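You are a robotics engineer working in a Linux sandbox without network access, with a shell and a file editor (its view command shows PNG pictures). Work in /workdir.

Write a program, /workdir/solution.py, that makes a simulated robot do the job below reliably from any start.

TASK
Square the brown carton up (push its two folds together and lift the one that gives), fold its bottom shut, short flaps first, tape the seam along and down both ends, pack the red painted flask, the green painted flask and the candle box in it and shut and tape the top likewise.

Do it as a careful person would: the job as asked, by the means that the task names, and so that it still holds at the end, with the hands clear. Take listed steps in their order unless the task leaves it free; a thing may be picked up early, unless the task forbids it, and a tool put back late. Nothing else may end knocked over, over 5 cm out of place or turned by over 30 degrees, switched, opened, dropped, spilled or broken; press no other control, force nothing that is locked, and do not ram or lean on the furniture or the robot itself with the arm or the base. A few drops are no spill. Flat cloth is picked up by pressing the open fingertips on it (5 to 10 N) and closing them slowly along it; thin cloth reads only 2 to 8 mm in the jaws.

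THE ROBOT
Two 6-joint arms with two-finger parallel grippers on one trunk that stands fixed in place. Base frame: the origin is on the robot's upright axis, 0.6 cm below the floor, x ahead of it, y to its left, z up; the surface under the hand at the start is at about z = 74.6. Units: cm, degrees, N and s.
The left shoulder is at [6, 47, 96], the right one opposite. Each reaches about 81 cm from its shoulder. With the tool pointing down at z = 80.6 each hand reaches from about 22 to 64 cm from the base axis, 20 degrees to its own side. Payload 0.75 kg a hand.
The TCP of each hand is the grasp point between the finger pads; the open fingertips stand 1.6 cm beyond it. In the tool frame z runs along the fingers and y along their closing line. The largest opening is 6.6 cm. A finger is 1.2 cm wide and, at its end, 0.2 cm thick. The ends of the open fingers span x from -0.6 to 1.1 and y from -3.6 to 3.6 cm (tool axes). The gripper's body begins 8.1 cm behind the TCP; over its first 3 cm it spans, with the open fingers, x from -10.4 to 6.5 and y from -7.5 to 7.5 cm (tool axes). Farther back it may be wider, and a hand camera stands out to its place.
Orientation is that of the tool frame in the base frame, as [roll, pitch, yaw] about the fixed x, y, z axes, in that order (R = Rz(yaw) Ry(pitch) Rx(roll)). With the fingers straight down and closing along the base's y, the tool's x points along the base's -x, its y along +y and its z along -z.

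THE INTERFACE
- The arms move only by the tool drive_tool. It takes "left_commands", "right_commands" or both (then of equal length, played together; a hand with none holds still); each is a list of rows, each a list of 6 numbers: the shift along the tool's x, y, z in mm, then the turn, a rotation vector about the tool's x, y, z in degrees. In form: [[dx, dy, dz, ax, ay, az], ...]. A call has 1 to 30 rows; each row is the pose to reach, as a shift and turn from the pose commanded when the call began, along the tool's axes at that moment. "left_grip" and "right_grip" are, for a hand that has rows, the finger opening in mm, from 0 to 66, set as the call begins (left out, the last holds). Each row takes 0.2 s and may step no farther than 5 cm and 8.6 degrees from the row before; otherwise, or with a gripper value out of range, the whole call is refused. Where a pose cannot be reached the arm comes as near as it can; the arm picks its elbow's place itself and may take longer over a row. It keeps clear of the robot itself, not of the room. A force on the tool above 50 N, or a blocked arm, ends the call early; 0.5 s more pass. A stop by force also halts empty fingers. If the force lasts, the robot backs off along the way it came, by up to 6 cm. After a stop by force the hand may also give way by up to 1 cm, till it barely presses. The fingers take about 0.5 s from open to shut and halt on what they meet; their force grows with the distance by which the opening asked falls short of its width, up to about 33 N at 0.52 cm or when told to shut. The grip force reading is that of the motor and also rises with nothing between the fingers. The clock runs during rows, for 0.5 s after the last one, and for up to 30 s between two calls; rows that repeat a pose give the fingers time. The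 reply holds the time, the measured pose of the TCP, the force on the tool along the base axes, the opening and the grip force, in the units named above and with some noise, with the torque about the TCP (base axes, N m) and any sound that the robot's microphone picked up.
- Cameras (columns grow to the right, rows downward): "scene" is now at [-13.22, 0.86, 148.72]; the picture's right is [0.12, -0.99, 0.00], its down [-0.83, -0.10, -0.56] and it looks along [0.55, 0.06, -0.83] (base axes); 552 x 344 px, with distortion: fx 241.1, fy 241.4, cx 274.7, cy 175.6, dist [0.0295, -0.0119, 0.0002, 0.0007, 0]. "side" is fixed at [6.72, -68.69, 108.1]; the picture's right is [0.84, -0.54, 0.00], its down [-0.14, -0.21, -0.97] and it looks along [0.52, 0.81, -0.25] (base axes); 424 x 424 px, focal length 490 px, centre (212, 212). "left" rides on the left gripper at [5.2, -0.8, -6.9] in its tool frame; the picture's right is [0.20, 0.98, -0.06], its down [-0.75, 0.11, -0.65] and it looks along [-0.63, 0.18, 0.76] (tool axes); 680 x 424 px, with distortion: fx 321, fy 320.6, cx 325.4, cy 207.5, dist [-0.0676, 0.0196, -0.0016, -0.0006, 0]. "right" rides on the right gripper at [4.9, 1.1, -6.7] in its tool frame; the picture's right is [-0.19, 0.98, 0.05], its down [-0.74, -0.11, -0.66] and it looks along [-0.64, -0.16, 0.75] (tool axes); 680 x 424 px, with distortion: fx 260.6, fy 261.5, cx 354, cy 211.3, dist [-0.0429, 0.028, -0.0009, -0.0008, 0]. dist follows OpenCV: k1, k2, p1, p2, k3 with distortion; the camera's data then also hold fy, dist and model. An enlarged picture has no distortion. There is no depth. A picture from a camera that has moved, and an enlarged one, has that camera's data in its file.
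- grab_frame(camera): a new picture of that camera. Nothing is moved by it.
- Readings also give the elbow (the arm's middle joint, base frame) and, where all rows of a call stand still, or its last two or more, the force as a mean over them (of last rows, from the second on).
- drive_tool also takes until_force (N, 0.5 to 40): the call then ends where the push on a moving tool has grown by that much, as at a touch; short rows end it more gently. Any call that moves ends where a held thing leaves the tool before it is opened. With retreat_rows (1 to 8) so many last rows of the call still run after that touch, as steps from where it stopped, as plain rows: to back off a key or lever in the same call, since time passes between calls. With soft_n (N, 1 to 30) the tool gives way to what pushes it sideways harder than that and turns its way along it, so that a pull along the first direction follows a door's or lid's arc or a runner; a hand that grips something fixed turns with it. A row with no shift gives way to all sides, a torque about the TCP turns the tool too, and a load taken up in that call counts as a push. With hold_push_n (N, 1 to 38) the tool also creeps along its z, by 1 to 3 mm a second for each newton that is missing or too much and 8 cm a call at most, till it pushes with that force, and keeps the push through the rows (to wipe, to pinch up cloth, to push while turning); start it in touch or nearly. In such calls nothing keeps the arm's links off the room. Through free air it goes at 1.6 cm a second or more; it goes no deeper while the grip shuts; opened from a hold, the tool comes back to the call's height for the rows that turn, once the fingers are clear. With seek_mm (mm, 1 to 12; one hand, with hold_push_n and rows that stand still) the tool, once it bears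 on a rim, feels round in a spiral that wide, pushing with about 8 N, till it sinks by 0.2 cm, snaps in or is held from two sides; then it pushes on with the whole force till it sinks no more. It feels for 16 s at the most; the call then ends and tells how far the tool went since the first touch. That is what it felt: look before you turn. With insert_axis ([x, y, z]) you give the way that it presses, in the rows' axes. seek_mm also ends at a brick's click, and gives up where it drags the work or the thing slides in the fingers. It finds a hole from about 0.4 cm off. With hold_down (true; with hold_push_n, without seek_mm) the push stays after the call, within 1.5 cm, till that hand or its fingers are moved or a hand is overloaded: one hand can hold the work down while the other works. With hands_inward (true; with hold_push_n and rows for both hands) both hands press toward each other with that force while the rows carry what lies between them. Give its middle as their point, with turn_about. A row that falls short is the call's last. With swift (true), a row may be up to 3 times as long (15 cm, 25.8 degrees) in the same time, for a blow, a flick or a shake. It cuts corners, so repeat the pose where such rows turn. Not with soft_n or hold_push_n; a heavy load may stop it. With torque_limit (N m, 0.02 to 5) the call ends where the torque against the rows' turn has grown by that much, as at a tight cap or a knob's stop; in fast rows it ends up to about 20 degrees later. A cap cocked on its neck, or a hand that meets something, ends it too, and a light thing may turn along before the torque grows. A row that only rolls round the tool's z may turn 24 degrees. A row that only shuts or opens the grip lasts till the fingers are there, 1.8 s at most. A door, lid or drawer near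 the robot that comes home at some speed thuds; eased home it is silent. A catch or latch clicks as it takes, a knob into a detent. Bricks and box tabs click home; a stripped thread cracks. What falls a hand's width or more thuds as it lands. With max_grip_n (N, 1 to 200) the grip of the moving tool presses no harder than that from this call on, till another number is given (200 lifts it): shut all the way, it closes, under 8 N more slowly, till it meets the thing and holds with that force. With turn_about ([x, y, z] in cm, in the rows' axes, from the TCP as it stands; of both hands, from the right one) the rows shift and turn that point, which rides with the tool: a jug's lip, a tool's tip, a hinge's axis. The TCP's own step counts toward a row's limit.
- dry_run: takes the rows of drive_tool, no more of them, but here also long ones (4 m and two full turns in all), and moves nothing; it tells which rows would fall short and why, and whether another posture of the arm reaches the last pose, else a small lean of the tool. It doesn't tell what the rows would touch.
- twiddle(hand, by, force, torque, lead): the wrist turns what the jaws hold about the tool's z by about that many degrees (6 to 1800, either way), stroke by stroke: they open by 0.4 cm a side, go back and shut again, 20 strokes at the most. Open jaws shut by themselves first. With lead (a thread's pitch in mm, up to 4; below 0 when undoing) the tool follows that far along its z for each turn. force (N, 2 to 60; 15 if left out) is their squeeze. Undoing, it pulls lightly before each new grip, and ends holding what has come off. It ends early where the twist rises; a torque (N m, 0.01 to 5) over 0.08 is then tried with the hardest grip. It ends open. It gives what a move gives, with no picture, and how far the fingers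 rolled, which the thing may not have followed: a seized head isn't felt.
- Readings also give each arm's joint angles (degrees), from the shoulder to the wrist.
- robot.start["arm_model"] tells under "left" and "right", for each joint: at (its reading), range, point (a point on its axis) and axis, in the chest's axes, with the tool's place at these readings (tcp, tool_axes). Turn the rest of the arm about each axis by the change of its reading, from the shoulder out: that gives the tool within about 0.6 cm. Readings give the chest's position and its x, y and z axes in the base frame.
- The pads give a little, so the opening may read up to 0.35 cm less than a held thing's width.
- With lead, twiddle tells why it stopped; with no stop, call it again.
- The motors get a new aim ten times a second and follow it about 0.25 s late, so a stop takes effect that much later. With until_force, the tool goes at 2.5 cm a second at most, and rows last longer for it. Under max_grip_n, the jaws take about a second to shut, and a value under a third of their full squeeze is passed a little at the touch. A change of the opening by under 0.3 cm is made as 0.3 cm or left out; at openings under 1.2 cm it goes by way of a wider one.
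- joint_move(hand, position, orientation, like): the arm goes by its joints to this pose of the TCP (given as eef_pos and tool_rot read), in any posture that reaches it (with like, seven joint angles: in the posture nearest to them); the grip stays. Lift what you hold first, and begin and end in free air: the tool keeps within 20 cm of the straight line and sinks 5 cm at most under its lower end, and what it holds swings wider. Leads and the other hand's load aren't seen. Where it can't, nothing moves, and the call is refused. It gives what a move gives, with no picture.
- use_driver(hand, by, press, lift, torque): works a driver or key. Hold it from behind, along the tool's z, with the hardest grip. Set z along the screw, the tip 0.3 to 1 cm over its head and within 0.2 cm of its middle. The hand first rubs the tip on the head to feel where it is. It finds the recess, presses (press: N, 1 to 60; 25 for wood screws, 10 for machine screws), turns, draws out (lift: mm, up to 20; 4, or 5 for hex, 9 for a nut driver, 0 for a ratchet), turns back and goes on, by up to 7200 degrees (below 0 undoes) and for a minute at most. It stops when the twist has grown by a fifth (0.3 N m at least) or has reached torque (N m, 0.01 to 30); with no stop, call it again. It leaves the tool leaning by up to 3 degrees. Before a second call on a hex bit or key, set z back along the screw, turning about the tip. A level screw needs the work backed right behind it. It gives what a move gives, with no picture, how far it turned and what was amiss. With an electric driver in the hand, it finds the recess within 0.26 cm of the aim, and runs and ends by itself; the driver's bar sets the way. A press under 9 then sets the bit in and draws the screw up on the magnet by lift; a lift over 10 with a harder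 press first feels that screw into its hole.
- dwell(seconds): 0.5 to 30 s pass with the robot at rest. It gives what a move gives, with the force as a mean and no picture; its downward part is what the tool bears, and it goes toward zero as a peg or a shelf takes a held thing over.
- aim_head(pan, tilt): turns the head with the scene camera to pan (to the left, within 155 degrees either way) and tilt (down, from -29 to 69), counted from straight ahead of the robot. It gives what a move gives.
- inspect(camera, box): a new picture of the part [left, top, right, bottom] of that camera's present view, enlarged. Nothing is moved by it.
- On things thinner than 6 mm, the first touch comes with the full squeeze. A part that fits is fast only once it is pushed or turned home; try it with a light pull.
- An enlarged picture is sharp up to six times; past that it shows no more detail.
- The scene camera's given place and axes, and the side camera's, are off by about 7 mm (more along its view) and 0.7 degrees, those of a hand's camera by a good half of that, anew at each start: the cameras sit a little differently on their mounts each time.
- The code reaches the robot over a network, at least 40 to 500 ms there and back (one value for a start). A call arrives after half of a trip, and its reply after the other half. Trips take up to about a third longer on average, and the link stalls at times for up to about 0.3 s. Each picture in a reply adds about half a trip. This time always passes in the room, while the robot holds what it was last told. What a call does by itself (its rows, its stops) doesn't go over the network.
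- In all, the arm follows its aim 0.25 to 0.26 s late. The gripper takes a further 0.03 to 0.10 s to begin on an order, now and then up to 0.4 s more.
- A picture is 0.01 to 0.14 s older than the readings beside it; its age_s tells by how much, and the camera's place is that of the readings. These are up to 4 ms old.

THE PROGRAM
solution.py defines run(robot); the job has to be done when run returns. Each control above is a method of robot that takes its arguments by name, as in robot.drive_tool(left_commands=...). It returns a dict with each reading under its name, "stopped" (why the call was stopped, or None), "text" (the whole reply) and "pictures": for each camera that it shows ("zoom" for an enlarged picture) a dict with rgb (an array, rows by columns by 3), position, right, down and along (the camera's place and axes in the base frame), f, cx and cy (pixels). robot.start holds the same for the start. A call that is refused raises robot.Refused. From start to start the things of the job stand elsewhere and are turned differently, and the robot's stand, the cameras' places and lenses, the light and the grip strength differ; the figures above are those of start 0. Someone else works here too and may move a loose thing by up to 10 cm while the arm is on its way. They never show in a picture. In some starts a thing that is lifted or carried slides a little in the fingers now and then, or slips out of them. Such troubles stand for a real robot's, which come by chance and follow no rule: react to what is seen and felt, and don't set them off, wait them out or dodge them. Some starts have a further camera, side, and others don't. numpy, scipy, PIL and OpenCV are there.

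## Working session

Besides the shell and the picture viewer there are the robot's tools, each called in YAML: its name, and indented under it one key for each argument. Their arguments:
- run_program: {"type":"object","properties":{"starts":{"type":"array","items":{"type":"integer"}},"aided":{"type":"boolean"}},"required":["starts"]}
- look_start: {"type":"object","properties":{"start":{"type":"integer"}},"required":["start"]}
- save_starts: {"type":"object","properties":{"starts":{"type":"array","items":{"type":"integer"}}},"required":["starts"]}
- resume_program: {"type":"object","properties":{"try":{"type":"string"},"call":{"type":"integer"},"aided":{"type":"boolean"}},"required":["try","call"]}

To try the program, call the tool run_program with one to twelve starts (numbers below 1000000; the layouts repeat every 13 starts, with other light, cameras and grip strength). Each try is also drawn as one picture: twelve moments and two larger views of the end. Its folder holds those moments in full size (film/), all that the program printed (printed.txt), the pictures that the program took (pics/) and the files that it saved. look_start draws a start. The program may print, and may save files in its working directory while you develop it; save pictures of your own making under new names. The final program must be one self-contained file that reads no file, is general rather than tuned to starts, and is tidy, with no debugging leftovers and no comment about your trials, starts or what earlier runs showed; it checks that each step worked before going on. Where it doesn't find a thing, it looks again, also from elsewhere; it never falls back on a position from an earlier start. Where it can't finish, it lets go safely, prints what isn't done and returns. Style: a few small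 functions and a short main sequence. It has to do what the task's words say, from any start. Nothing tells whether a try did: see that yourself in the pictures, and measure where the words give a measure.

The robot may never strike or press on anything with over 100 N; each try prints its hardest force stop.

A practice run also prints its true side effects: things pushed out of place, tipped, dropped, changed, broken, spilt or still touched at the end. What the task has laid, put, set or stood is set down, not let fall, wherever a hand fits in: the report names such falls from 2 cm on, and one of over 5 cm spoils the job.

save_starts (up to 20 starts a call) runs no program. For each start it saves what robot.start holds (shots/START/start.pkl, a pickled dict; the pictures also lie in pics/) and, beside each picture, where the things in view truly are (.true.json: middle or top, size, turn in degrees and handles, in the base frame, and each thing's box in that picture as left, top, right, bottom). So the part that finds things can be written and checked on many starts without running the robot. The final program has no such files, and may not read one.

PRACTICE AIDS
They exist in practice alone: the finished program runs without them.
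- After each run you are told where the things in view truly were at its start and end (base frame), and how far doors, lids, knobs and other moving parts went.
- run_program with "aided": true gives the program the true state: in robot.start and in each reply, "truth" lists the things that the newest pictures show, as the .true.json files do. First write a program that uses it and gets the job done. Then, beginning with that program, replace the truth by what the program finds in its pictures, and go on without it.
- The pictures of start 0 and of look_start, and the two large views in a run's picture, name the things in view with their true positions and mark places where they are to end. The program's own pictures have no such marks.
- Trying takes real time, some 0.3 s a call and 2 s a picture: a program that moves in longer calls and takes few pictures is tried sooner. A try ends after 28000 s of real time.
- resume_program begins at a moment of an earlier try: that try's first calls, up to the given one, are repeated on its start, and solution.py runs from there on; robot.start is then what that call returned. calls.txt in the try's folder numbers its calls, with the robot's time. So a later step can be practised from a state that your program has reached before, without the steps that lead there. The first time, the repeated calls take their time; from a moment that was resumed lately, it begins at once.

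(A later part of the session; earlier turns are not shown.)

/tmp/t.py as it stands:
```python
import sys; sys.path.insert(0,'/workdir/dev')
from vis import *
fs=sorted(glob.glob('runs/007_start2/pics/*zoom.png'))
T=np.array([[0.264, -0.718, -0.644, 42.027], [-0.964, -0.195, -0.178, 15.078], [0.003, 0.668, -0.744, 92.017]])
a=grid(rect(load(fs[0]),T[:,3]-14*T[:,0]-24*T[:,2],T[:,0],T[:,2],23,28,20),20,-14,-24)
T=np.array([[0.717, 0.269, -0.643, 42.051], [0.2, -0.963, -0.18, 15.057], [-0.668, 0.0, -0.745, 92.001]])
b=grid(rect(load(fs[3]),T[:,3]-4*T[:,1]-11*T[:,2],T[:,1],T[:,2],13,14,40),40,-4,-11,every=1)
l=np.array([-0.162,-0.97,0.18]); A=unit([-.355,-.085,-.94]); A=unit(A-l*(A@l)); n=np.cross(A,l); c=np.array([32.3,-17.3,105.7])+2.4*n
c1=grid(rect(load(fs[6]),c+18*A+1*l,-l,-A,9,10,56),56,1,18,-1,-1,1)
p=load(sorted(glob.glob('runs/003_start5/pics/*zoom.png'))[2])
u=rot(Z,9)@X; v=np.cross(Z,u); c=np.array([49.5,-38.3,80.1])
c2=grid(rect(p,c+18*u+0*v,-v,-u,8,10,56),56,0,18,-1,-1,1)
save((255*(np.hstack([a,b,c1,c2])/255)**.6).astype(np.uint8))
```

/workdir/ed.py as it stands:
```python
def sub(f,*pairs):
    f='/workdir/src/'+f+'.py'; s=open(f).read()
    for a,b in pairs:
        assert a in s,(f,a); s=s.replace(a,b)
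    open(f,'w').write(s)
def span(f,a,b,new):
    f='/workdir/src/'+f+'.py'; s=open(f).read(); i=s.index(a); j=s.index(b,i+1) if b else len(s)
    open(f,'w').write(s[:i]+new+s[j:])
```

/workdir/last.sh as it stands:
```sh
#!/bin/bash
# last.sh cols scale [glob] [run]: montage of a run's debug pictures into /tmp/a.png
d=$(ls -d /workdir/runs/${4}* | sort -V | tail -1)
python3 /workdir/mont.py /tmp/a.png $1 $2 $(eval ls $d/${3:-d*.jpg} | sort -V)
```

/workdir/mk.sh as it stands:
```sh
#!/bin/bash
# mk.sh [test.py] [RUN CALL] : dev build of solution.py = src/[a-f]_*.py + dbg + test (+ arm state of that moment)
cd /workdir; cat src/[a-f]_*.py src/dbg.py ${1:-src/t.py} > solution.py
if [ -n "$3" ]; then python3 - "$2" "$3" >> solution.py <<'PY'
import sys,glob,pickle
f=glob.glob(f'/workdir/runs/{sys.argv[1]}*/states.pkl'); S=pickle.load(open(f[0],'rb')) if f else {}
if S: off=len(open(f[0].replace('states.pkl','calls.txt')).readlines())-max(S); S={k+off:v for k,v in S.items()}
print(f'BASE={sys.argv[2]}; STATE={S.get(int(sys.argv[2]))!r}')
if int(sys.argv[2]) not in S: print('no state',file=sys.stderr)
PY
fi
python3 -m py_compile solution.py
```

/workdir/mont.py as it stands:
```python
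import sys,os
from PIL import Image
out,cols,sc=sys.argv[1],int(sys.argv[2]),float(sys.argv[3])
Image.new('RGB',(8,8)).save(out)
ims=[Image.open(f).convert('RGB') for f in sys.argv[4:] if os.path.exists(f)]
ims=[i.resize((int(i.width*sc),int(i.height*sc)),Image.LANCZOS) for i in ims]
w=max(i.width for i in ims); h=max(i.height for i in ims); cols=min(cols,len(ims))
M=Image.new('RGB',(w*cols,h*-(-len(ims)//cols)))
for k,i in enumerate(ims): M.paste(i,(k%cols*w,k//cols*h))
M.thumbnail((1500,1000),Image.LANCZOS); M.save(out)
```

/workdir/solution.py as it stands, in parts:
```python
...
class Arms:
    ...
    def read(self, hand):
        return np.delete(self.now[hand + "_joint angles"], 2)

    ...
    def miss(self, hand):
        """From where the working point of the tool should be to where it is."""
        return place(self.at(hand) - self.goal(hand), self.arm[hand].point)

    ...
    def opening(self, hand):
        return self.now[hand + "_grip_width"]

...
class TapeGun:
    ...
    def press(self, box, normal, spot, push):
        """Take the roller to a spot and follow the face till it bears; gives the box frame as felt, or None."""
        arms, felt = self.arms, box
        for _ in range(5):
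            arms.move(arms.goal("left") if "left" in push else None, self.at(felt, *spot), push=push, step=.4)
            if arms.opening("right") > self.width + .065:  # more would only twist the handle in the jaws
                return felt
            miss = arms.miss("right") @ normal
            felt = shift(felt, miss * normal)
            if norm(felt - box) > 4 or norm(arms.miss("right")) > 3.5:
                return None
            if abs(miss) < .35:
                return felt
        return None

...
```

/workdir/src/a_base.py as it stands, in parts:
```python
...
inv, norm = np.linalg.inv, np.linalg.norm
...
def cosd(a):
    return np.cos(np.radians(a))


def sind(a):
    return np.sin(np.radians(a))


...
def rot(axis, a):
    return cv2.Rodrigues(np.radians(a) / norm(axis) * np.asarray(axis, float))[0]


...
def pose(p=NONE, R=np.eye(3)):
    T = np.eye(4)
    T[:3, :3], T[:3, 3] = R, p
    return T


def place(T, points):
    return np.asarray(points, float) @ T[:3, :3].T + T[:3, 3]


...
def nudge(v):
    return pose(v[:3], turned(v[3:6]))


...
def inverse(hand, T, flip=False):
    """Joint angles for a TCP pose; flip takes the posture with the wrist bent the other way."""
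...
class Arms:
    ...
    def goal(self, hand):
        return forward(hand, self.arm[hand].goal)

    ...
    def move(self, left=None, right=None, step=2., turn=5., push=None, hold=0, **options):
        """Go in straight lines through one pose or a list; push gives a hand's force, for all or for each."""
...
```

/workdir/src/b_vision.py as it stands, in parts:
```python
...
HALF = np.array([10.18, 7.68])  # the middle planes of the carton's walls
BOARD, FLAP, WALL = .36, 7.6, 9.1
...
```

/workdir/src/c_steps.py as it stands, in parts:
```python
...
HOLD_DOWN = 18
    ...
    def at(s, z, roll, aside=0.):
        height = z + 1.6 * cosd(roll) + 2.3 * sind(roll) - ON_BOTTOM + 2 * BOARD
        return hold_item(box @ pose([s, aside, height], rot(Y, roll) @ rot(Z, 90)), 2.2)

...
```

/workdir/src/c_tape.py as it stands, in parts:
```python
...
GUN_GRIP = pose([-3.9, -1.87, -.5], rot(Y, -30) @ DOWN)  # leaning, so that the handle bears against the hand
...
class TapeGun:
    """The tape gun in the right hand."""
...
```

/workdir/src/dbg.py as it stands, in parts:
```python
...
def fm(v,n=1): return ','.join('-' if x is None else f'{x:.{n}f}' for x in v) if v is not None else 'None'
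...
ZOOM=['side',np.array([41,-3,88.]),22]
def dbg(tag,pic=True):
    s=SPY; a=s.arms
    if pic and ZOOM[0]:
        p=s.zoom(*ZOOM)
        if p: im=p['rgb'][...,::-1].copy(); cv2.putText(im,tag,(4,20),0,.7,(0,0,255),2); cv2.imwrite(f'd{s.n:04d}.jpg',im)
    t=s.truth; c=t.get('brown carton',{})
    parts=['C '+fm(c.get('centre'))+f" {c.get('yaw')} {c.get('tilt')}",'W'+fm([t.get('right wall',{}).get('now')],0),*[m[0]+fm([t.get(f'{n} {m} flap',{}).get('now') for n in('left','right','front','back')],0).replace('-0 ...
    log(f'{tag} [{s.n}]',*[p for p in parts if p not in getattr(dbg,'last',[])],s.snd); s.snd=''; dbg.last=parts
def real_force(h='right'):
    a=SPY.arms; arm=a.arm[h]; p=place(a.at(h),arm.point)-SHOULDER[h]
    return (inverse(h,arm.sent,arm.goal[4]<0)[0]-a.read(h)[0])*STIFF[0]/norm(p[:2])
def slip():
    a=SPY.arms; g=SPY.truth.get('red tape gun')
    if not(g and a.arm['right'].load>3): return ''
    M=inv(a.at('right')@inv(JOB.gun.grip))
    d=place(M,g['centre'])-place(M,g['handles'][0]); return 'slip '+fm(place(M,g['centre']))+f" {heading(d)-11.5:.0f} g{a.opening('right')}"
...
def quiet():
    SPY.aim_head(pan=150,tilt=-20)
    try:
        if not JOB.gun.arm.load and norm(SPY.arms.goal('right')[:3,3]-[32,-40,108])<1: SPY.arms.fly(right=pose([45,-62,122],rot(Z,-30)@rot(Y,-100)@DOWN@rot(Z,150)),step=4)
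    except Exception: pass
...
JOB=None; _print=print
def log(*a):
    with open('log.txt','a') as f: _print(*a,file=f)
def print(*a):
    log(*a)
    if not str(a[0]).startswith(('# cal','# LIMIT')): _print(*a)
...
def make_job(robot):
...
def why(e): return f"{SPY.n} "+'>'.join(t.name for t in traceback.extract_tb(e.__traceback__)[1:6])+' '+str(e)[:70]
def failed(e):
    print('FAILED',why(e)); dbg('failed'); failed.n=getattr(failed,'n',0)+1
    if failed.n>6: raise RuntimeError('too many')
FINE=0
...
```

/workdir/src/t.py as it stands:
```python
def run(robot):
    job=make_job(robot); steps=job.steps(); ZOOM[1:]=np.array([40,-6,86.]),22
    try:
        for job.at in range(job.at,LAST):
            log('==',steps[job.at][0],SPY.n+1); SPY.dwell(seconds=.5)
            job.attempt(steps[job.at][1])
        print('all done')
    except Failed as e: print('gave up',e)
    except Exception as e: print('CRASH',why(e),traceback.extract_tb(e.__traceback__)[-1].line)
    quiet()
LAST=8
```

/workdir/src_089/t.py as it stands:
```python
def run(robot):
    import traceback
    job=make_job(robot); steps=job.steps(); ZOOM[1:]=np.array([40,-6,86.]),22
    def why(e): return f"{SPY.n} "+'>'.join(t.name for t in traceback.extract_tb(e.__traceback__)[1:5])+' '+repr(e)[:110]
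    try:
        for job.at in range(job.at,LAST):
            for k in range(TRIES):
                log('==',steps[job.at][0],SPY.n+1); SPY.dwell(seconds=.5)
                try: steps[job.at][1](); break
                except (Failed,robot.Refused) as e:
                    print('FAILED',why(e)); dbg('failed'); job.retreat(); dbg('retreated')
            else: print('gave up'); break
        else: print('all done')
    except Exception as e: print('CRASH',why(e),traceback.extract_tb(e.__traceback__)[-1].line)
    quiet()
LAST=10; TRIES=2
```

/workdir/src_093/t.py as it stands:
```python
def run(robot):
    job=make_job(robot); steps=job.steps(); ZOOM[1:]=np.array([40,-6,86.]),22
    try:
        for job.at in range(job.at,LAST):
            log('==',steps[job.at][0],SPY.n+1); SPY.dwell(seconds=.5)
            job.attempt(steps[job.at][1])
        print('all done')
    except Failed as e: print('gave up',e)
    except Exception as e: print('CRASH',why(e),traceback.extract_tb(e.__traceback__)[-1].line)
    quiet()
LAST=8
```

View /tmp/a.png

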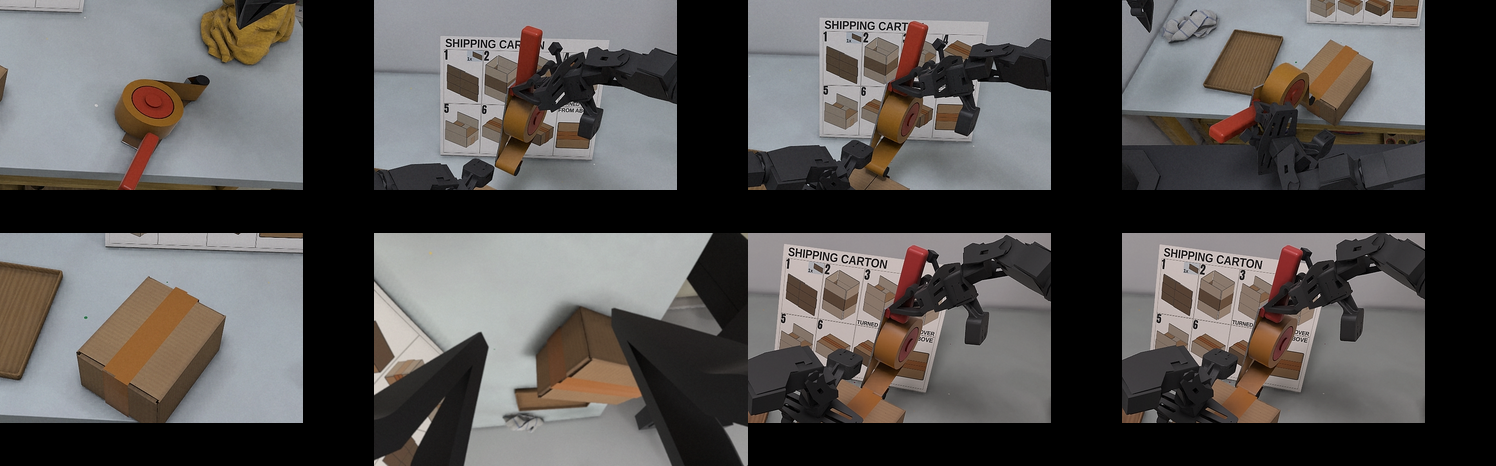

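```bash
cd /workdir; cat > /tmp/m.py <<'E'
import cv2,numpy as np
rows=[]
for s,L in (106,[(281,284),(442,444),(663,665)]),(113,[(241,243),(414,416),(593,595)]):
    r=[]
    for a,b in L:
        A=cv2.imread(f'/workdir/runs/095_start{s}/pics/{a}_zoom.png'); B=cv2.imread(f'/workdir/runs/095_start{s}/pics/{b}_right.png')
        r+=[cv2.resize(A[:,110:440],(250,260),interpolation=cv2.INTER_AREA),cv2.resize(B[110:340,260:480],(250,260))]
    rows.append(np.hstack(r))
cv2.imwrite('/tmp/a.png',np.vstack(rows))
E
python3 /tmp/m.py
```

```text
(no output)
```

View /tmp/a.png

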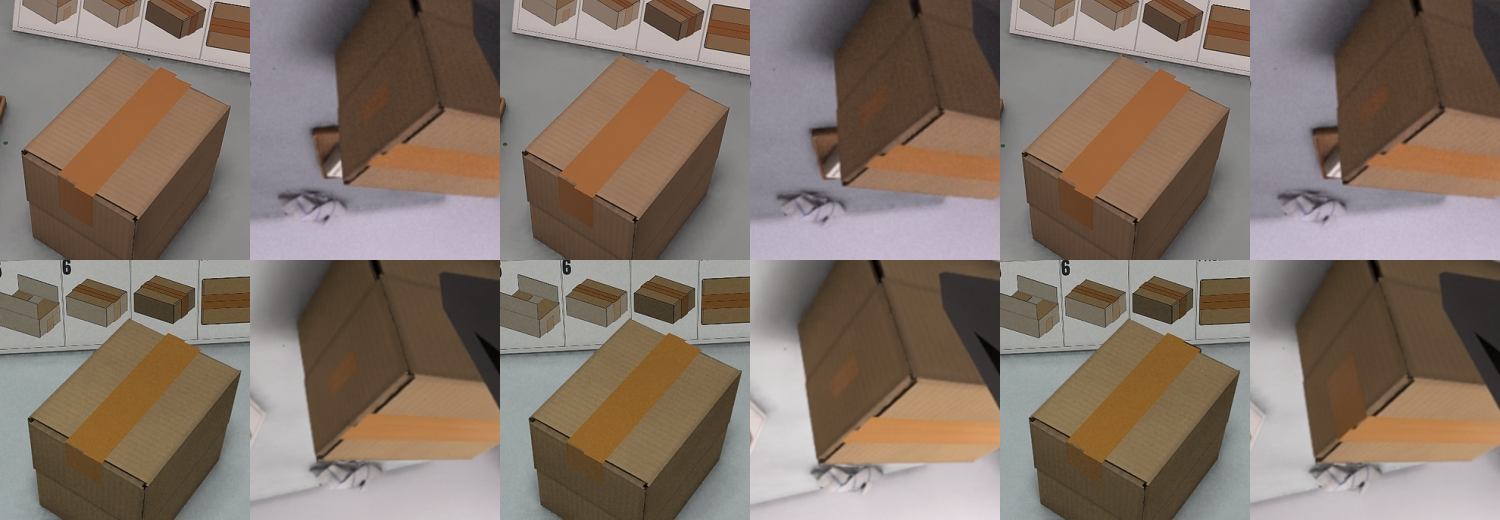

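```bash
cd /workdir && for r in runs/094*; do grep -hE "^roll -?12," $r/log.txt | sed -E 's/^roll (-?[0-9]+).*F ([^ ]+).* g([0-9.]+)/\1 F\2 \3/' | tr -s ' ' | tr '\n' '|'; echo; done; grep -n joint_move runs/095_start107/calls.txt | cut -d: -f2 | cut -d' ' -f1,2 | tr '\n' '|'; echo;  grep -n joint_move runs/095_start110/calls.txt | cut -d: -f2 | cut -d' ' -f1,2 | tr '\n' '|'; ls runs/095_start107/pics | grep png | sed 's/_zoom.png//; s/_right.png/r/' | tail -n +26| tr '\n' ' '; cat > /tmp/e.py <<'E'
exec(open('/workdir/ed.py').read())
sub('c_tape',('''            if arms.opening("right") > self.width + .065:''','''            log(f'  p {SPY.n} z{spot[1]:.0f} felt {(felt-JOB.box)[:3,3]@normal:.1f} miss {fm(box[:3,:3].T@arms.miss("right"))} F {real_force():.1f} {slip()} G{arms.now["right_grip_force"]} {SPY.snd}') if abs(normal[2])<.5 else 0
            if arms.opening("right") > self.width + .065:'''))
sub('t',('LAST=8','LAST=3'))
E
python3 /tmp/e.py; sed -i 's/if failed.n>6/if failed.n>MAXFAIL/' src/dbg.py; echo "MAXFAIL=6" >> src/dbg.py; ./mk.sh; cat >> solution.py <<'E'
_cg=count_gaps
def count_gaps(*a): print('gaps',_cg(*a)); raise RuntimeError('stop')
E
```

```text
-12 F5.7 2.24 rip rip, rip|12 F-5.1 2.21 rip rip|-12 F4.6 2.27 rip rip, rip|12 F-4.8 2.27 rip rip, rip|
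-12 F5.1 2.21 rip rip, rip|12 F-5.7 2.21 rip rip, rip|-12 F5.6 2.18 rip rip|12 F-6.1 2.21 rip rip, rip|
-12 F5.4 2.2 rip rip, rip|12 F-6.0 2.2 rip rip|-12 F6.0 2.2 rip rip|12 F-6.0 2.2 rip rip, rip|
-12 F5.5 2.18 rip rip|12 F-5.4 2.18 rip rip, rip|-12 F5.5 2.18 rip rip|12 F-5.8 2.18 rip rip, rip|
-12 F5.5 2.21 rip rip|12 F-5.8 2.21 rip rip|-12 F5.1 2.21 rip rip|12 F-5.7 2.19 rip rip, rip, snap, rip|
-12 F5.0 2.2 rip rip|12 F-6.0 2.2 rip rip, rip|-12 F5.4 2.2 rip rip, rip|12 F-6.3 2.2 rip rip, rip|
2 1.8|3 2.6|87 203.3|89 205.7|101 238.2|103 240.5|140 330.9|142 333.2|
2 2.4|3 3.5|405 1086.8|433 1153.3|062r 065r 067r 070 072 073 083 084 085 101 102 118 119 135 136 137 146 147 148 163 164 179 180 198 199 211 212 250 251 252 253 255 262 269 287 309 310 311 313r 315 316 317 332 333 334 335 336 349 350 352r 354 355 356 357 358 359 361 382r 384 385 387r 389 390 391 392 394 414r 416 417 419r 421 422 425 444r 446 447 484 485 486 487 489 496 503 521 541 542 543 545r 
```

run_program:
  starts: [106,113,107]
  aided: true

```text
start 106: the program ran to its end; ended at 740 s after 349 calls; force stops 0; side effects: none; picture: runs/096_start106/film.png
truly, at the start (base frame, cm): brown carton middle [45.2, -2.2, 75.1], turned -90.0 degrees; red painted flask middle [49.3, 22.9, 77.1], turned 73.0 degrees; brown carton inside top [41.2, -2.1, 82.8], turned -90.0 degrees; green painted flask middle [41.1, 27.8, 77.1], turned -84.0 degrees; candle box middle [57.5, 23.0, 77.0], turned -122.0 degrees; brown carton back bottom flap middle [36.7, -17.1, 76.0], turned to 0.0 degrees (shut 90.0, open 0.0); brown carton front bottom flap middle [36.8, -2.1, 75.1], turned to 0.0 degrees (shut 90.0, open 0.0); brown carton left bottom flap middle [37.2, 0.4, 75.8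], turned to 0.0 degrees (shut 90.0, open 0.0); brown carton back wall middle [45.1, -17.1, 76.0], turned to 178.0 degrees (shut 90.0, open 0.0); brown carton left wall middle [45.2, 0.4, 75.8], turned to 2.0 degrees (shut 90.0, open 0.0); brown carton back top flap middle [53.5, -17.2, 76.0], turned to 0.0 degrees (shut 90.0, open 0.0); brown carton left top flap middle [53.2, 0.3, 75.8], turned to 0.0 degrees (shut 90.0, open 0.0); brown carton front top flap middle [53.6, -2.2, 75.1], turned to 0.0 degrees (shut 90.0, open 0.0); order tray middle [49.0, 24.3, 75.8], turned -99.0 degrees; red tape gun middle [47.0, -41.7, 77.8], turned -9.0 degrees
truly, at the end (base frame, cm): brown carton middle [45.3, 1.6, 87.1], turned 144.0 degrees; red painted flask middle [49.3, 22.9, 77.1], turned 73.0 degrees; brown carton inside top [40.8, -4.7, 91.0], turned 144.0 degrees; green painted flask middle [41.1, 27.8, 77.1], turned -84.0 degrees; candle box middle [57.5, 23.0, 77.0], turned -122.0 degrees; order tray middle [49.0, 24.3, 75.8], turned -99.0 degrees; brown carton right wall middle [32.3, 1.5, 87.1], turned to 87.9 degrees (shut 90.0, open 0.0); brown carton right bottom flap middle [35.4, -0.9, 91.3], turned to 90.0 degrees (shut 90.0, open 0.0)
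truly, parts that move: brown carton back bottom flap turns from 90 (shut) to 0 (open) degrees: 0 at the start, -1.8 to 90.3 on the way, 90.3 at the end; brown carton front bottom flap turns from 90 (shut) to 0 (open) degrees: 0 at the start, -1.2 to 90.5 on the way, 90.3 at the end; brown carton left bottom flap turns from 90 (shut) to 0 (open) degrees: 0 at the start, 0 to 94.8 on the way, 90 at the end; brown carton back wall turns from 90 (shut) to 0 (open) degrees: 178 at the start, 45 to 178 on the way, 92.1 at the end; brown carton left wall turns from 90 (shut) to 0 (open) degrees: 2 at the start, 2 to 135 on the way, 87.9 at the end; brown carton back top flap turns from 90 (shut) to 0 (open) degrees: 0 at the start, 0 to 5.3 on the way, 0.9 at the end; brown carton left top flap turns from 90 (shut) to 0 (open) degrees: 0 at the start, 0 to 0 on the way, -0 at the end; brown carton front top flap turns from 90 (shut) to 0 (open) degrees: 0 at the start, -4 to 1.3 on the way, 0.5 at the end
FAILED 243 shut>tape>roll the tape did not stick
gaps 2
CRASH 346 attempt>shut>count_gaps stop def count_gaps(*a): print('gaps',_cg(*a)); raise RuntimeError('stop')

start 113: the program ran to its end; ended at 519 s after 236 calls; force stops 0; side effects: none; picture: runs/096_start113/film.png
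truly, at the start (base frame, cm): brown carton middle [41.9, -3.5, 74.5], turned -82.0 degrees; red painted flask middle [43.5, 27.5, 76.5], turned 88.0 degrees; brown carton inside top [38.0, -4.1, 82.2], turned -82.0 degrees; green painted flask middle [35.9, 26.5, 76.5], turned -108.0 degrees; candle box middle [50.1, 26.5, 76.4], turned -93.0 degrees; brown carton left bottom flap middle [33.6, -2.1, 75.2], turned to 0.0 degrees (shut 90.0, open 0.0); brown carton front bottom flap middle [33.6, -4.6, 74.5], turned to 0.0 degrees (shut 90.0, open 0.0); brown carton back bottom flap middle [35.6, -19.5, 75.4], turned to 0.0 degrees (shut 90.0, open 0.0); brown carton left wall middle [41.5, -1.0, 75.2], turned to 2.0 degrees (shut 90.0, open 0.0); brown carton back wall middle [43.9, -18.4, 75.4], turned to 178.0 degrees (shut 90.0, open 0.0); brown carton left top flap middle [49.5, 0.0, 75.2], turned to 0.0 degrees (shut 90.0, open 0.0); brown carton front top flap middle [50.2, -2.4, 74.5], turned to 0.0 degrees (shut 90.0, open 0.0); order tray middle [43.5, 27.5, 75.2], turned -92.0 degrees; brown carton back top flap middle [52.2, -17.3, 75.4], turned to 0.0 degrees (shut 90.0, open 0.0); red tape gun middle [46.7, -40.4, 77.2], turned 6.0 degrees
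truly, at the end (base frame, cm): brown carton middle [45.7, -0.2, 86.5], turned 144.0 degrees; red painted flask middle [43.5, 27.5, 76.5], turned 88.0 degrees; brown carton inside top [41.2, -6.4, 90.4], turned 144.0 degrees; green painted flask middle [35.9, 26.5, 76.5], turned -108.0 degrees; candle box middle [50.1, 26.5, 76.4], turned -93.0 degrees; order tray middle [43.5, 27.5, 75.2], turned -92.0 degrees; checked cloth middle [56.9, 52.9, 76.4], its own corners [[63.7, 53.4, 77.4], [63.5, 45.8, 74.5], [63.8, 47.8, 77.2], [51.4, 63.0, 74.4]], 22% lying open
truly, parts that move: brown carton left bottom flap turns from 90 (shut) to 0 (open) degrees: 0 at the start, 0 to 93.9 on the way, 90 at the end; brown carton front bottom flap turns from 90 (shut) to 0 (open) degrees: 0 at the start, -2 to 90.6 on the way, 90.3 at the end; brown carton back bottom flap turns from 90 (shut) to 0 (open) degrees: 0 at the start, -1.8 to 90.3 on the way, 90.3 at the end; brown carton left wall turns from 90 (shut) to 0 (open) degrees: 2 at the start, 2 to 135 on the way, 89.6 at the end; brown carton back wall turns from 90 (shut) to 0 (open) degrees: 178 at the start, 45 to 178 on the way, 90.4 at the end; brown carton left top flap turns from 90 (shut) to 0 (open) degrees: 0 at the start, 0 to 0 on the way, 0 at the end; brown carton front top flap turns from 90 (shut) to 0 (open) degrees: 0 at the start, -2.6 to 2 on the way, 0.3 at the end; brown carton back top flap turns from 90 (shut) to 0 (open) degrees: 0 at the start, -0.9 to 3.8 on the way, 0.8 at the end
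gaps 1
CRASH 233 attempt>shut>count_gaps stop def count_gaps(*a): print('gaps',_cg(*a)); raise RuntimeError('stop')

start 107: the program ran to its end; ended at 514 s after 234 calls; force stops 0; side effects: none; picture: runs/096_start107/film.png
truly, at the start (base frame, cm): red painted flask middle [43.4, 27.8, 75.6], turned 83.0 degrees; brown carton inside top [33.1, -1.8, 81.4], turned -70.0 degrees; green painted flask middle [35.7, 29.8, 75.6], turned 89.0 degrees; candle box middle [51.8, 26.7, 75.6], turned 76.0 degrees; brown carton left wall middle [35.9, 2.0, 74.4], turned to 2.0 degrees (shut 90.0, open 0.0); brown carton left bottom flap middle [28.4, -0.8, 74.4], turned to 0.0 degrees (shut 90.0, open 0.0); brown carton left top flap middle [43.4, 4.7, 74.4], turned to 0.0 degrees (shut 90.0, open 0.0); brown carton front bottom flap middle [28.9, -3.3, 73.7], turned to 0.0 degrees (shut 90.0, open 0.0); brown carton front top flap middle [44.6, 2.5, 73.7], turned to 0.0 degrees (shut 90.0, open 0.0); brown carton back wall middle [41.9, -14.5, 74.6], turned to 178.0 degrees (shut 90.0, open 0.0); brown carton back bottom flap middle [34.1, -17.4, 74.6], turned to 0.0 degrees (shut 90.0, open 0.0); brown carton back top flap middle [49.8, -11.6, 74.6], turned to 0.0 degrees (shut 90.0, open 0.0); brown carton right wall middle [42.8, -16.9, 74.0], turned to 2.0 degrees (shut 90.0, open 0.0); brown carton right bottom flap middle [35.3, -19.6, 74.0], turned to -0.0 degrees (shut 90.0, open 0.0); brown carton right top flap middle [50.3, -14.1, 74.0], turned to -0.0 degrees (shut 90.0, open 0.0); order tray middle [42.5, 28.7, 74.4], turned -101.0 degrees
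truly, at the end (base frame, cm): brown carton middle [43.8, 2.4, 85.7], turned 147.0 degrees; red painted flask middle [43.4, 27.8, 75.6], turned 83.0 degrees; brown carton inside top [39.6, -4.0, 89.6], turned 147.0 degrees; green painted flask middle [35.7, 29.8, 75.6], turned 89.0 degrees; candle box middle [51.8, 26.7, 75.6], turned 76.0 degrees; order tray middle [42.5, 28.7, 74.4], turned -101.0 degrees; checked cloth middle [53.4, 55.9, 75.6], its own corners [[60.2, 56.7, 76.6], [60.1, 49.0, 73.7], [60.4, 51.1, 76.4], [47.7, 66.0, 73.6]], 22% lying open; brown carton right bottom flap middle [34.6, -0.6, 89.9], turned to 90.0 degrees (shut 90.0, open 0.0); brown carton right wall middle [31.3, 1.4, 85.7], turned to 91.9 degrees (shut 90.0, open 0.0)
truly, parts that move: brown carton left wall turns from 90 (shut) to 0 (open) degrees: 2 at the start, 2 to 135 on the way, 91.9 at the end; brown carton left bottom flap turns from 90 (shut) to 0 (open) degrees: 0 at the start, 0 to 94.6 on the way, 90 at the end; brown carton left top flap turns from 90 (shut) to 0 (open) degrees: 0 at the start, 0 to 0 on the way, 0 at the end; brown carton front bottom flap turns from 90 (shut) to 0 (open) degrees: 0 at the start, -1.9 to 90.5 on the way, 90.3 at the end; brown carton front top flap turns from 90 (shut) to 0 (open) degrees: 0 at the start, -2.2 to 2.7 on the way, 0.5 at the end; brown carton back wall turns from 90 (shut) to 0 (open) degrees: 178 at the start, 45 to 178 on the way, 88.1 at the end; brown carton back bottom flap turns from 90 (shut) to 0 (open) degrees: 0 at the start, -1.8 to 90.3 on the way, 90.3 at the end; brown carton back top flap turns from 90 (shut) to 0 (open) degrees: 0 at the start, -1.4 to 3.6 on the way, 0.6 at the end
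gaps 0
CRASH 231 attempt>shut>count_gaps stop def count_gaps(*a): print('gaps',_cg(*a)); raise RuntimeError('stop')
```

```bash
cd /workdir && for s in 106 113 107; do echo == $s; grep -E "^  p |^== tape|^# gun|^# tape [-.0-9]" runs/096_start$s/log.txt | sed -E 's/([ ,-])0\./\1./g; s/\].*s\./] s./' | tr -s ' ' | cut -c1-105 | head -$([ $s = 106 ] && echo 22 || echo 14); done
```

```text
== 106
== tape 212
# gun -.0,.0,.1,.1,8.4,-.0 .97,.71 [222] 56.7,-15.2,110.2 53 () s0.97
 p 225 z-4 felt .0 miss 1.0,-.1,.1 F 4.4 slip .1,-.1,-.4 2 g2.26 G20.7 
 p 226 z-0 felt .0 miss 1.4,-.1,.1 F 4.0 slip .1,.0,-.3 4 g2.28 G21.5 
# gun -.2,.0,.2,-.0,1.1,-.1 1.00,.68 [228] 57.2,-16.2,101.2 132 () s1.00
 p 230 z-4 felt .0 miss 1.8,-.2,.2 F 4.1 slip -.0,.2,-.4 5 g2.33 G21.1 
 p 231 z-0 felt .0 miss 2.1,-.2,.2 F 3.9 slip .1,.3,-.4 6 g2.35 G21.4 
# gun -.2,-.0,.2,-.1,2.2,-.0 .90,.68 [233] 57.2,-16.1,101.2 123 () s0.90
 p 235 z-4 felt -.0 miss 1.5,.2,.1 F 4.5 slip -.0,.1,-.4 4 g2.28 G20.2 
 p 236 z-0 felt -.0 miss 1.7,-.1,.2 F 4.0 slip -.1,.0,-.4 4 g2.3 G21.3 
# gun -.1,.0,.2,-.1,1.4,.0 .77,.71 [238] 57.3,-16.3,101.3 130 () s0.77
 p 240 z-4 felt .0 miss 1.4,-.1,.6 F 4.4 slip -.0,-.0,-.3 4 g2.28 G20.9 
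 p 241 z-0 felt .0 miss 1.8,-.1,.5 F 3.8 slip -.1,.1,-.3 5 g2.33 G20.8 
# gun -.2,.0,.2,-.1,1.5,-.0 .77,.71 [243] 57.3,-16.3,101.6 126 () s0.77
== tape 280
# gun -.1,-.0,.1,.1,7.9,.0 .97,.69 [290] 56.8,-15.3,110.4 51 () s0.97
 p 293 z-4 felt .0 miss 1.0,-.2,.1 F 4.2 slip .2,.0,-.4 3 g2.26 G21.1 
 p 294 z-0 felt .0 miss 1.5,-.3,.1 F 3.8 slip .1,.2,-.3 4 g2.28 G21.3 
# gun -.3,.0,.2,-.1,1.5,-.0 1.00,.70 [296] 57.2,-16.1,101.3 128 () s1.00
 p 298 z-4 felt .0 miss 1.9,.2,.1 F 4.5 slip -.1,.1,-.4 5 g2.35 G20.8 rip
 p 299 z-0 felt .0 miss 2.0,-.2,.1 F 4.1 slip -.1,.2,-.4 6 g2.35 G20.8 rip
# gun -.1,-.0,.1,-.1,2.2,.1 .94,.74 [302] 54.8,-14.3,106.9 135 () s0.94
== 113
== tape 169
# gun -.2,.0,-.4,.2,6.9,-.1 1.00,.67 [179] 57.3,-16.9,109.8 51 () s1.00
 p 182 z-4 felt .0 miss .5,-.2,.1 F 4.6 slip .4,.3,.4 -0 g2.2 G21.9 
 p 183 z-4 felt -.5 miss .4,-.1,.1 F 5.1 slip .4,.4,.4 1 g2.23 G22.1 rip
 p 184 z-4 felt -.9 miss .4,-.2,.2 F 5.2 slip .4,.5,.4 3 g2.26 G22.0 rip
 p 185 z-4 felt -1.3 miss .4,-.2,.2 F 5.2 slip .3,.5,.3 4 g2.32 G22.1 rip
 p 186 z-0 felt -1.3 miss .8,-.1,-.0 F 4.6 slip .3,.7,.4 5 g2.32 G22.2 rip rip
# gun -.2,.0,.1,-.0,1.5,-.1 1.00,.66 [189] 55.5,-15.6,106.4 137 () s1.00
# gun -.2,.0,.9,-.1,-.7,.0 .66,.47 [206] 24.2,7.4,105.1 -36 () s0.66
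 p 212 z-1 felt .0 miss .0,-.0,.1 F -5.6 slip -.3,.2,.8 -0 g2.2 G21.4 rip
 p 213 z-5 felt .0 miss -.0,.0,.5 F -6.1 slip -.3,.3,.7 -0 g2.2 G21.7 rip rip
# tape .64,.61,.63,.61,.66,.66,.64,.65,.68,.69 [233] 41.5,-6.0,91.3 144 (90,90,90,90) s0.00
# tape .38,.36,.00 [233] 41.5,-6.0,91.3 144 (90,90,90,90) s0.00
# tape .33,.20,.15 [233] 41.5,-6.0,91.3 144 (90,90,90,90) s0.00
== 107
== tape 170
# gun .1,-.0,.1,.2,.5,-.0 .94,.62 [180] 56.8,-14.0,108.8 39 () s0.94
 p 183 z-4 felt .0 miss -.1,-.0,.0 F 5.5 slip -.2,-.8,.1 -0 g2.19 G29.4 rip
 p 184 z-0 felt .1 miss .2,.1,-.2 F 4.8 slip -.2,-.7,.1 1 g2.19 G29.2 rip rip
# gun -.0,.0,.0,.1,.3,-.1 1.00,.70 [187] 54.9,-13.0,105.5 146 () s1.00
# gun .1,-.0,-1.1,-.0,.6,.1 .66,.65 [204] 20.5,7.4,104.7 -31 () s0.66
 p 210 z-1 felt .0 miss .1,-.1,.1 F -5.7 slip .0,-.5,-.3 -1 g2.19 G29.1 rip
 p 211 z-5 felt .1 miss -.1,-.1,.6 F -5.5 slip .1,-.5,-.3 -2 g2.19 G28.7 rip rip
# tape .59,.56,.56,.56,.59,.56,.59,.58,.59,.58 [231] 40.3,-4.3,90.2 148 (90,90,90,90) s0.00
# tape .33,.33,.33 [231] 40.3,-4.3,90.2 148 (90,90,90,90) s0.00
# tape .27,.20,.16 [231] 40.3,-4.3,90.2 148 (90,90,90,90) s0.00
```

```bash
cd /workdir; cat > /tmp/r.py <<'E'
exec(open('/workdir/v.py').read())
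g=TapeGun.__new__(TapeGun); g.grip=GUN_GRIP@nudge(np.array([0,0,0,0,-7,0]))
for name,box in ('bottom',pose([41,-4.5,91],rot(Z,146))),('top',pose([41,-3,83.5],rot(Z,146))):
  for tilt in 0,15:
    print(name,tilt,end=': ')
    for lean in 25,-8,-25,-40,-55:
        p=pose([-11.6,0,-4]); T=box@p@pose(R=rot(X,-tilt))@inv(p)@g.at(np.eye(4),-11.6,-4,lean)
        print(lean,fm(inverse('right',T),0),end=' | ')
    print(fm(place(T@inv(g.grip),[-15,-2,0]),0),fm(place(T@inv(g.grip),[4,5.7,-2.5]),0))
E
python3 /tmp/r.py; cat > src/t3.py <<'E'
def run(robot):
    job=make_job(robot); arms,g,box=job.arms,job.gun,job.box; R=box[:3,:3]; end=HALF[0]+BOARD/2+1.2; ZOOM[:]='side',place(box,[-12,0,3]),12
    def say(t): log(t,f'miss {fm(R.T@arms.miss("right"))} F {real_force():.1f} {slip()[-9:]}',SPY.snd); SPY.snd=''
    try:
        p=SPY.grab_frame(camera='left')['pictures']['left']; cv2.imwrite('d0000.jpg',p['rgb'][...,::-1])
        for lean in 22,8,-8,-25,-38:
            arms.move(right=g.at(box,-end-2,-1,lean),step=.8); arms.move(right=g.at(box,-end-1,-4,lean),step=.8)
            f=5.1*R[:,0]; push={"right":f,"left":-.6*f-HOLD_DOWN*Z}
            for s,z in (.5,-4),(1.5,-4),(1.5,-1),(1.5,-4):
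                arms.move(arms.goal('left'),g.at(box,-end+s,z,lean),push=push,step=.3); say(f'{lean} {s} {z}')
            dbg(f'lean {lean}')
            arms.move(arms.goal('left'),g.at(box,-end-2,-4,lean),push={"left":-HOLD_DOWN*Z},step=.7)
    except Exception as e: print('CRASH',why(e))
    quiet()
E
./mk.sh src/t3.py 096_start106 222
```

```text
bottom 0: 25 46,11,96,-21,18,174 | -8 24,22,78,46,43,128 | -25 16,33,66,57,58,131 | -40 12,46,53,64,68,137 | -55 8,60,38,71,77,147 | 72,-25,101 64,-17,84
bottom 15: 25 44,3,117,-164,12,-40 | -8 19,14,100,85,39,86 | -25 12,27,86,83,56,99 | -40 8,41,72,84,68,111 | -55 6,57,54,87,78,124 | 70,-28,101 65,-16,85
top 0: 25 47,18,101,-60,9,-146 | -8 26,27,84,56,34,116 | -25 18,39,71,63,51,120 | -40 13,51,57,68,63,128 | -55 10,67,38,73,74,140 | 72,-24,94 64,-15,77
top 15: 25 46,13,120,-168,25,-34 | -8 21,22,104,102,38,67 | -25 13,35,89,91,54,87 | -40 9,49,73,88,66,101 | -55 7,66,51,88,76,117 | 70,-27,93 65,-15,77
```

resume_program:
  try: "096_start106"
  call: 222
  aided: true

```text
start 106: the program ran to its end; ended at 538 s after 46 calls; force stops 0; side effects: carton back bottom is still touched; carton front bottom is still touched; tape gun is still touched; picture: runs/097_start106/film.png
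truly, at the start (base frame, cm): brown carton middle [45.2, -2.2, 75.1], turned -90.0 degrees; red painted flask middle [49.3, 22.9, 77.1], turned 73.0 degrees; brown carton inside top [41.2, -2.1, 82.8], turned -90.0 degrees; green painted flask middle [41.1, 27.8, 77.1], turned -84.0 degrees; candle box middle [57.5, 23.0, 77.0], turned -122.0 degrees; brown carton back bottom flap middle [36.7, -17.1, 76.0], turned to 0.0 degrees (shut 90.0, open 0.0); brown carton front bottom flap middle [36.8, -2.1, 75.1], turned to 0.0 degrees (shut 90.0, open 0.0); brown carton left bottom flap middle [37.2, 0.4, 75.8], turned to 0.0 degrees (shut 90.0, open 0.0); brown carton back wall middle [45.1, -17.1, 76.0], turned to 178.0 degrees (shut 90.0, open 0.0); brown carton left wall middle [45.2, 0.4, 75.8], turned to 2.0 degrees (shut 90.0, open 0.0); brown carton back top flap middle [53.5, -17.2, 76.0], turned to 0.0 degrees (shut 90.0, open 0.0); brown carton left top flap middle [53.2, 0.3, 75.8], turned to 0.0 degrees (shut 90.0, open 0.0); brown carton front top flap middle [53.6, -2.2, 75.1], turned to 0.0 degrees (shut 90.0, open 0.0); order tray middle [49.0, 24.3, 75.8], turned -99.0 degrees; red tape gun middle [47.0, -41.7, 77.8], turned -9.0 degrees
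truly, at the end (base frame, cm): brown carton middle [45.3, 1.5, 87.1], turned 144.0 degrees; red painted flask middle [49.3, 22.9, 77.1], turned 73.0 degrees; brown carton inside top [40.9, -4.7, 91.0], turned 144.0 degrees; green painted flask middle [41.1, 27.8, 77.1], turned -84.0 degrees; candle box middle [57.5, 23.0, 77.0], turned -122.0 degrees; brown carton right bottom flap middle [35.4, -0.9, 91.2], turned to 90.0 degrees (shut 90.0, open 0.0); brown carton right wall middle [32.3, 1.4, 87.1], turned to 87.8 degrees (shut 90.0, open 0.0); brown carton back bottom flap middle [38.1, -7.5, 91.6], turned to 90.3 degrees (shut 90.0, open 0.0); brown carton front bottom flap middle [43.1, -1.6, 91.6], turned to 90.3 degrees (shut 90.0, open 0.0); red tape gun middle [61.7, -18.6, 94.5], turned 133.0 degrees; brown carton back wall middle [35.9, -10.6, 87.1], turned to 92.2 degrees (shut 90.0, open 0.0); brown carton left bottom flap middle [45.9, -8.1, 91.2], turned to 90.0 degrees (shut 90.0, open 0.0); brown carton right top flap middle [32.4, 1.4, 79.1], turned to 0.0 degrees (shut 90.0, open 0.0); brown carton back top flap middle [36.0, -10.6, 78.7], turned to 1.1 degrees (shut 90.0, open 0.0); brown carton left wall middle [48.9, -10.5, 87.1], turned to 87.8 degrees (shut 90.0, open 0.0); brown carton left top flap middle [48.9, -10.5, 79.1], turned to -0.0 degrees (shut 90.0, open 0.0)
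truly, parts that move: brown carton back bottom flap turns from 90 (shut) to 0 (open) degrees: 0 at the start, -1.8 to 90.3 on the way, 90.3 at the end; brown carton front bottom flap turns from 90 (shut) to 0 (open) degrees: 0 at the start, -1.2 to 90.5 on the way, 90.3 at the end; brown carton left bottom flap turns from 90 (shut) to 0 (open) degrees: 0 at the start, 0 to 94.8 on the way, 90 at the end; brown carton back wall turns from 90 (shut) to 0 (open) degrees: 178 at the start, 45 to 178 on the way, 92.2 at the end; brown carton left wall turns from 90 (shut) to 0 (open) degrees: 2 at the start, 2 to 135 on the way, 87.8 at the end; brown carton back top flap turns from 90 (shut) to 0 (open) degrees: 0 at the start, 0 to 5.3 on the way, 1.1 at the end; brown carton left top flap turns from 90 (shut) to 0 (open) degrees: 0 at the start, 0 to 0 on the way, -0 at the end; brown carton front top flap turns from 90 (shut) to 0 (open) degrees: 0 at the start, -4 to 1.2 on the way, 0.1 at the end
```

```bash
cd /workdir && grep -v "^lean" runs/097_start106/log.txt | sed -E 's/([ ,-])0\./\1./g' | cut -c1-90; ./last.sh 4 .5 'd*.jpg' 097; python3 mont.py /tmp/a.png 3 .6 $(ls runs/097_start106/d*.jpg | sed -n '1p;2p;6p')
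```

```text
22 .5 -4 miss .3,-.4,.4 F 5.5 0 3 g2.26 
22 1.5 -4 miss .1,-.4,.2 F 6.3 0 6 g2.35 
22 1.5 -1 miss .7,-.2,.1 F 5.2 9 6 g2.35 
22 1.5 -4 miss .6,-.8,1.1 F 4.5 9 7 g2.38 
8 .5 -4 miss 1.0,-.1,.2 F 4.5 0 4 g2.28 
8 1.5 -4 miss .7,-.1,.2 F 5.0 1 6 g2.35 
8 1.5 -1 miss .9,-.1,.0 F 4.8 0 7 g2.38 
8 1.5 -4 miss 1.1,-.4,.5 F 4.8 .0 8 g2.4 
-8 .5 -4 miss 1.3,-.2,.4 F 4.4 0 5 g2.33 
-8 1.5 -4 miss 1.0,-.2,.4 F 4.8 .0 8 g2.4 
-8 1.5 -1 miss 1.1,.0,.2 F 4.8 .0 9 g2.4 
-8 1.5 -4 miss 1.2,-.2,.6 F 4.5 .0 8 g2.4 
-25 .5 -4 miss .8,-.1,.3 F 4.6 1 6 g2.35 
-25 1.5 -4 miss .5,.1,.3 F 5.4 .1 8 g2.4 
-25 1.5 -1 miss 1.0,.1,.2 F 4.5  10 g2.47 
-25 1.5 -4 miss 1.1,-.0,.8 F 4.5 0 11 g2.5 
-38 .5 -4 miss .4,.1,.1 F 5.0 .0 7 g2.4 
-38 1.5 -4 miss .3,.1,.3 F 5.6  11 g2.52 
-38 1.5 -1 miss .8,.2,.0 F 4.6  12 g2.57 
-38 1.5 -4 miss .8,.0,.7 F 4.6  13 g2.57 
```

View /tmp/a.png

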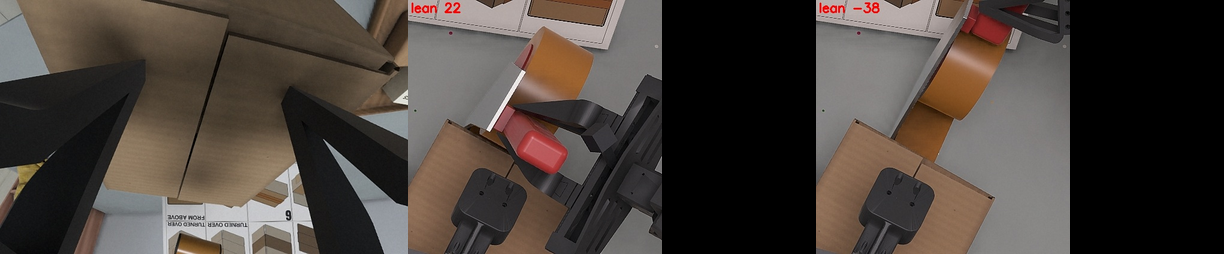

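```bash
cd /workdir; cat > /tmp/r.py <<'E'
exec(open('/workdir/v.py').read())
g=TapeGun.__new__(TapeGun); g.grip=GUN_GRIP@nudge(np.array([0,0,0,0,-7,0]))
for name,box in ('bottom',pose([41,-4.5,91],rot(Z,146))),('top',pose([41,-3,83.5],rot(Z,146))):
  for lean in -8,-20:
    print(name,lean,end=': ')
    for yaw in 0,15,25,35,45:
        p=pose([-11.6,0,-4]); T=box@p@pose(R=rot(Z,-yaw))@inv(p)@g.at(np.eye(4),-11.6,-4,lean)
        print(fm(inverse('right',T),0),end=' | ')
    print()
E
python3 /tmp/r.py; cat > src/t3.py <<'E'
def run(robot):
    job=make_job(robot); arms,g,box=job.arms,job.gun,job.box; R=box[:3,:3]; wall=HALF[0]+BOARD/2; ZOOM[:]='side',place(box,[-12,0,3]),12
    def say(t): log(t,f'miss {fm(R.T@arms.miss("right"))} F {real_force():.1f} {slip()[-9:]}',SPY.snd); SPY.snd=''
    def at(s,z,yaw,lean=-8): return g.at(box@pose([s-wall-1.2*cosd(yaw)-2.4*sind(yaw),0,z],rot(Z,-yaw)),0,0,lean)
    try:
        f=5.1*R[:,0]; push={"right":f,"left":-.6*f-HOLD_DOWN*Z}; free={"left":-HOLD_DOWN*Z}
        for yaw in 20,30,40:
            arms.move(right=[at(-2,-1,yaw),at(0,-3.8,yaw)],step=.7,turn=2.)
            for s,z in (0,-3.8),(.7,-3.8),(.7,-.6):
                arms.move(arms.goal('left'),at(s,z,yaw),push=push,step=.3); say(f'{yaw} {s} {z}')
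            dbg(f'yaw {yaw}')
            arms.move(arms.goal('left'),at(-1.5,-.6,yaw),push=free,step=.7)
        for step in 1.,2.5:
            for z in -3.8,-2.3,-.8:
                arms.move(right=at(-1,z,0),step=.7,turn=2.)
                arms.move(arms.goal('left'),at(1,z,0),push=push,step=step); say(f'tap {step} {z}')
                arms.move(arms.goal('left'),at(-1,z,0),push=free,step=.7)
    except Exception as e: print('CRASH',why(e))
    quiet()
E
./mk.sh src/t3.py 096_start106 222
```

```text
bottom -8: 24,22,78,46,43,128 | 28,16,88,32,29,149 | 32,13,92,11,22,176 | 36,11,94,-18,23,-148 | 40,11,95,-40,29,-120 | 
bottom -20: 19,30,70,54,54,130 | 21,20,86,52,36,137 | 24,14,94,46,25,149 | 27,10,100,25,16,176 | 32,7,104,-22,15,-131 | 
top -8: 26,27,84,56,34,116 | 30,22,94,48,18,133 | 33,19,98,16,10,172 | 37,18,100,-41,13,-123 | 41,17,100,-60,22,-96 | 
top -20: 20,35,76,61,46,119 | 23,26,91,67,29,120 | 25,21,99,71,17,123 | 29,18,105,67,6,134 | 34,15,108,-82,7,-69 | 
```

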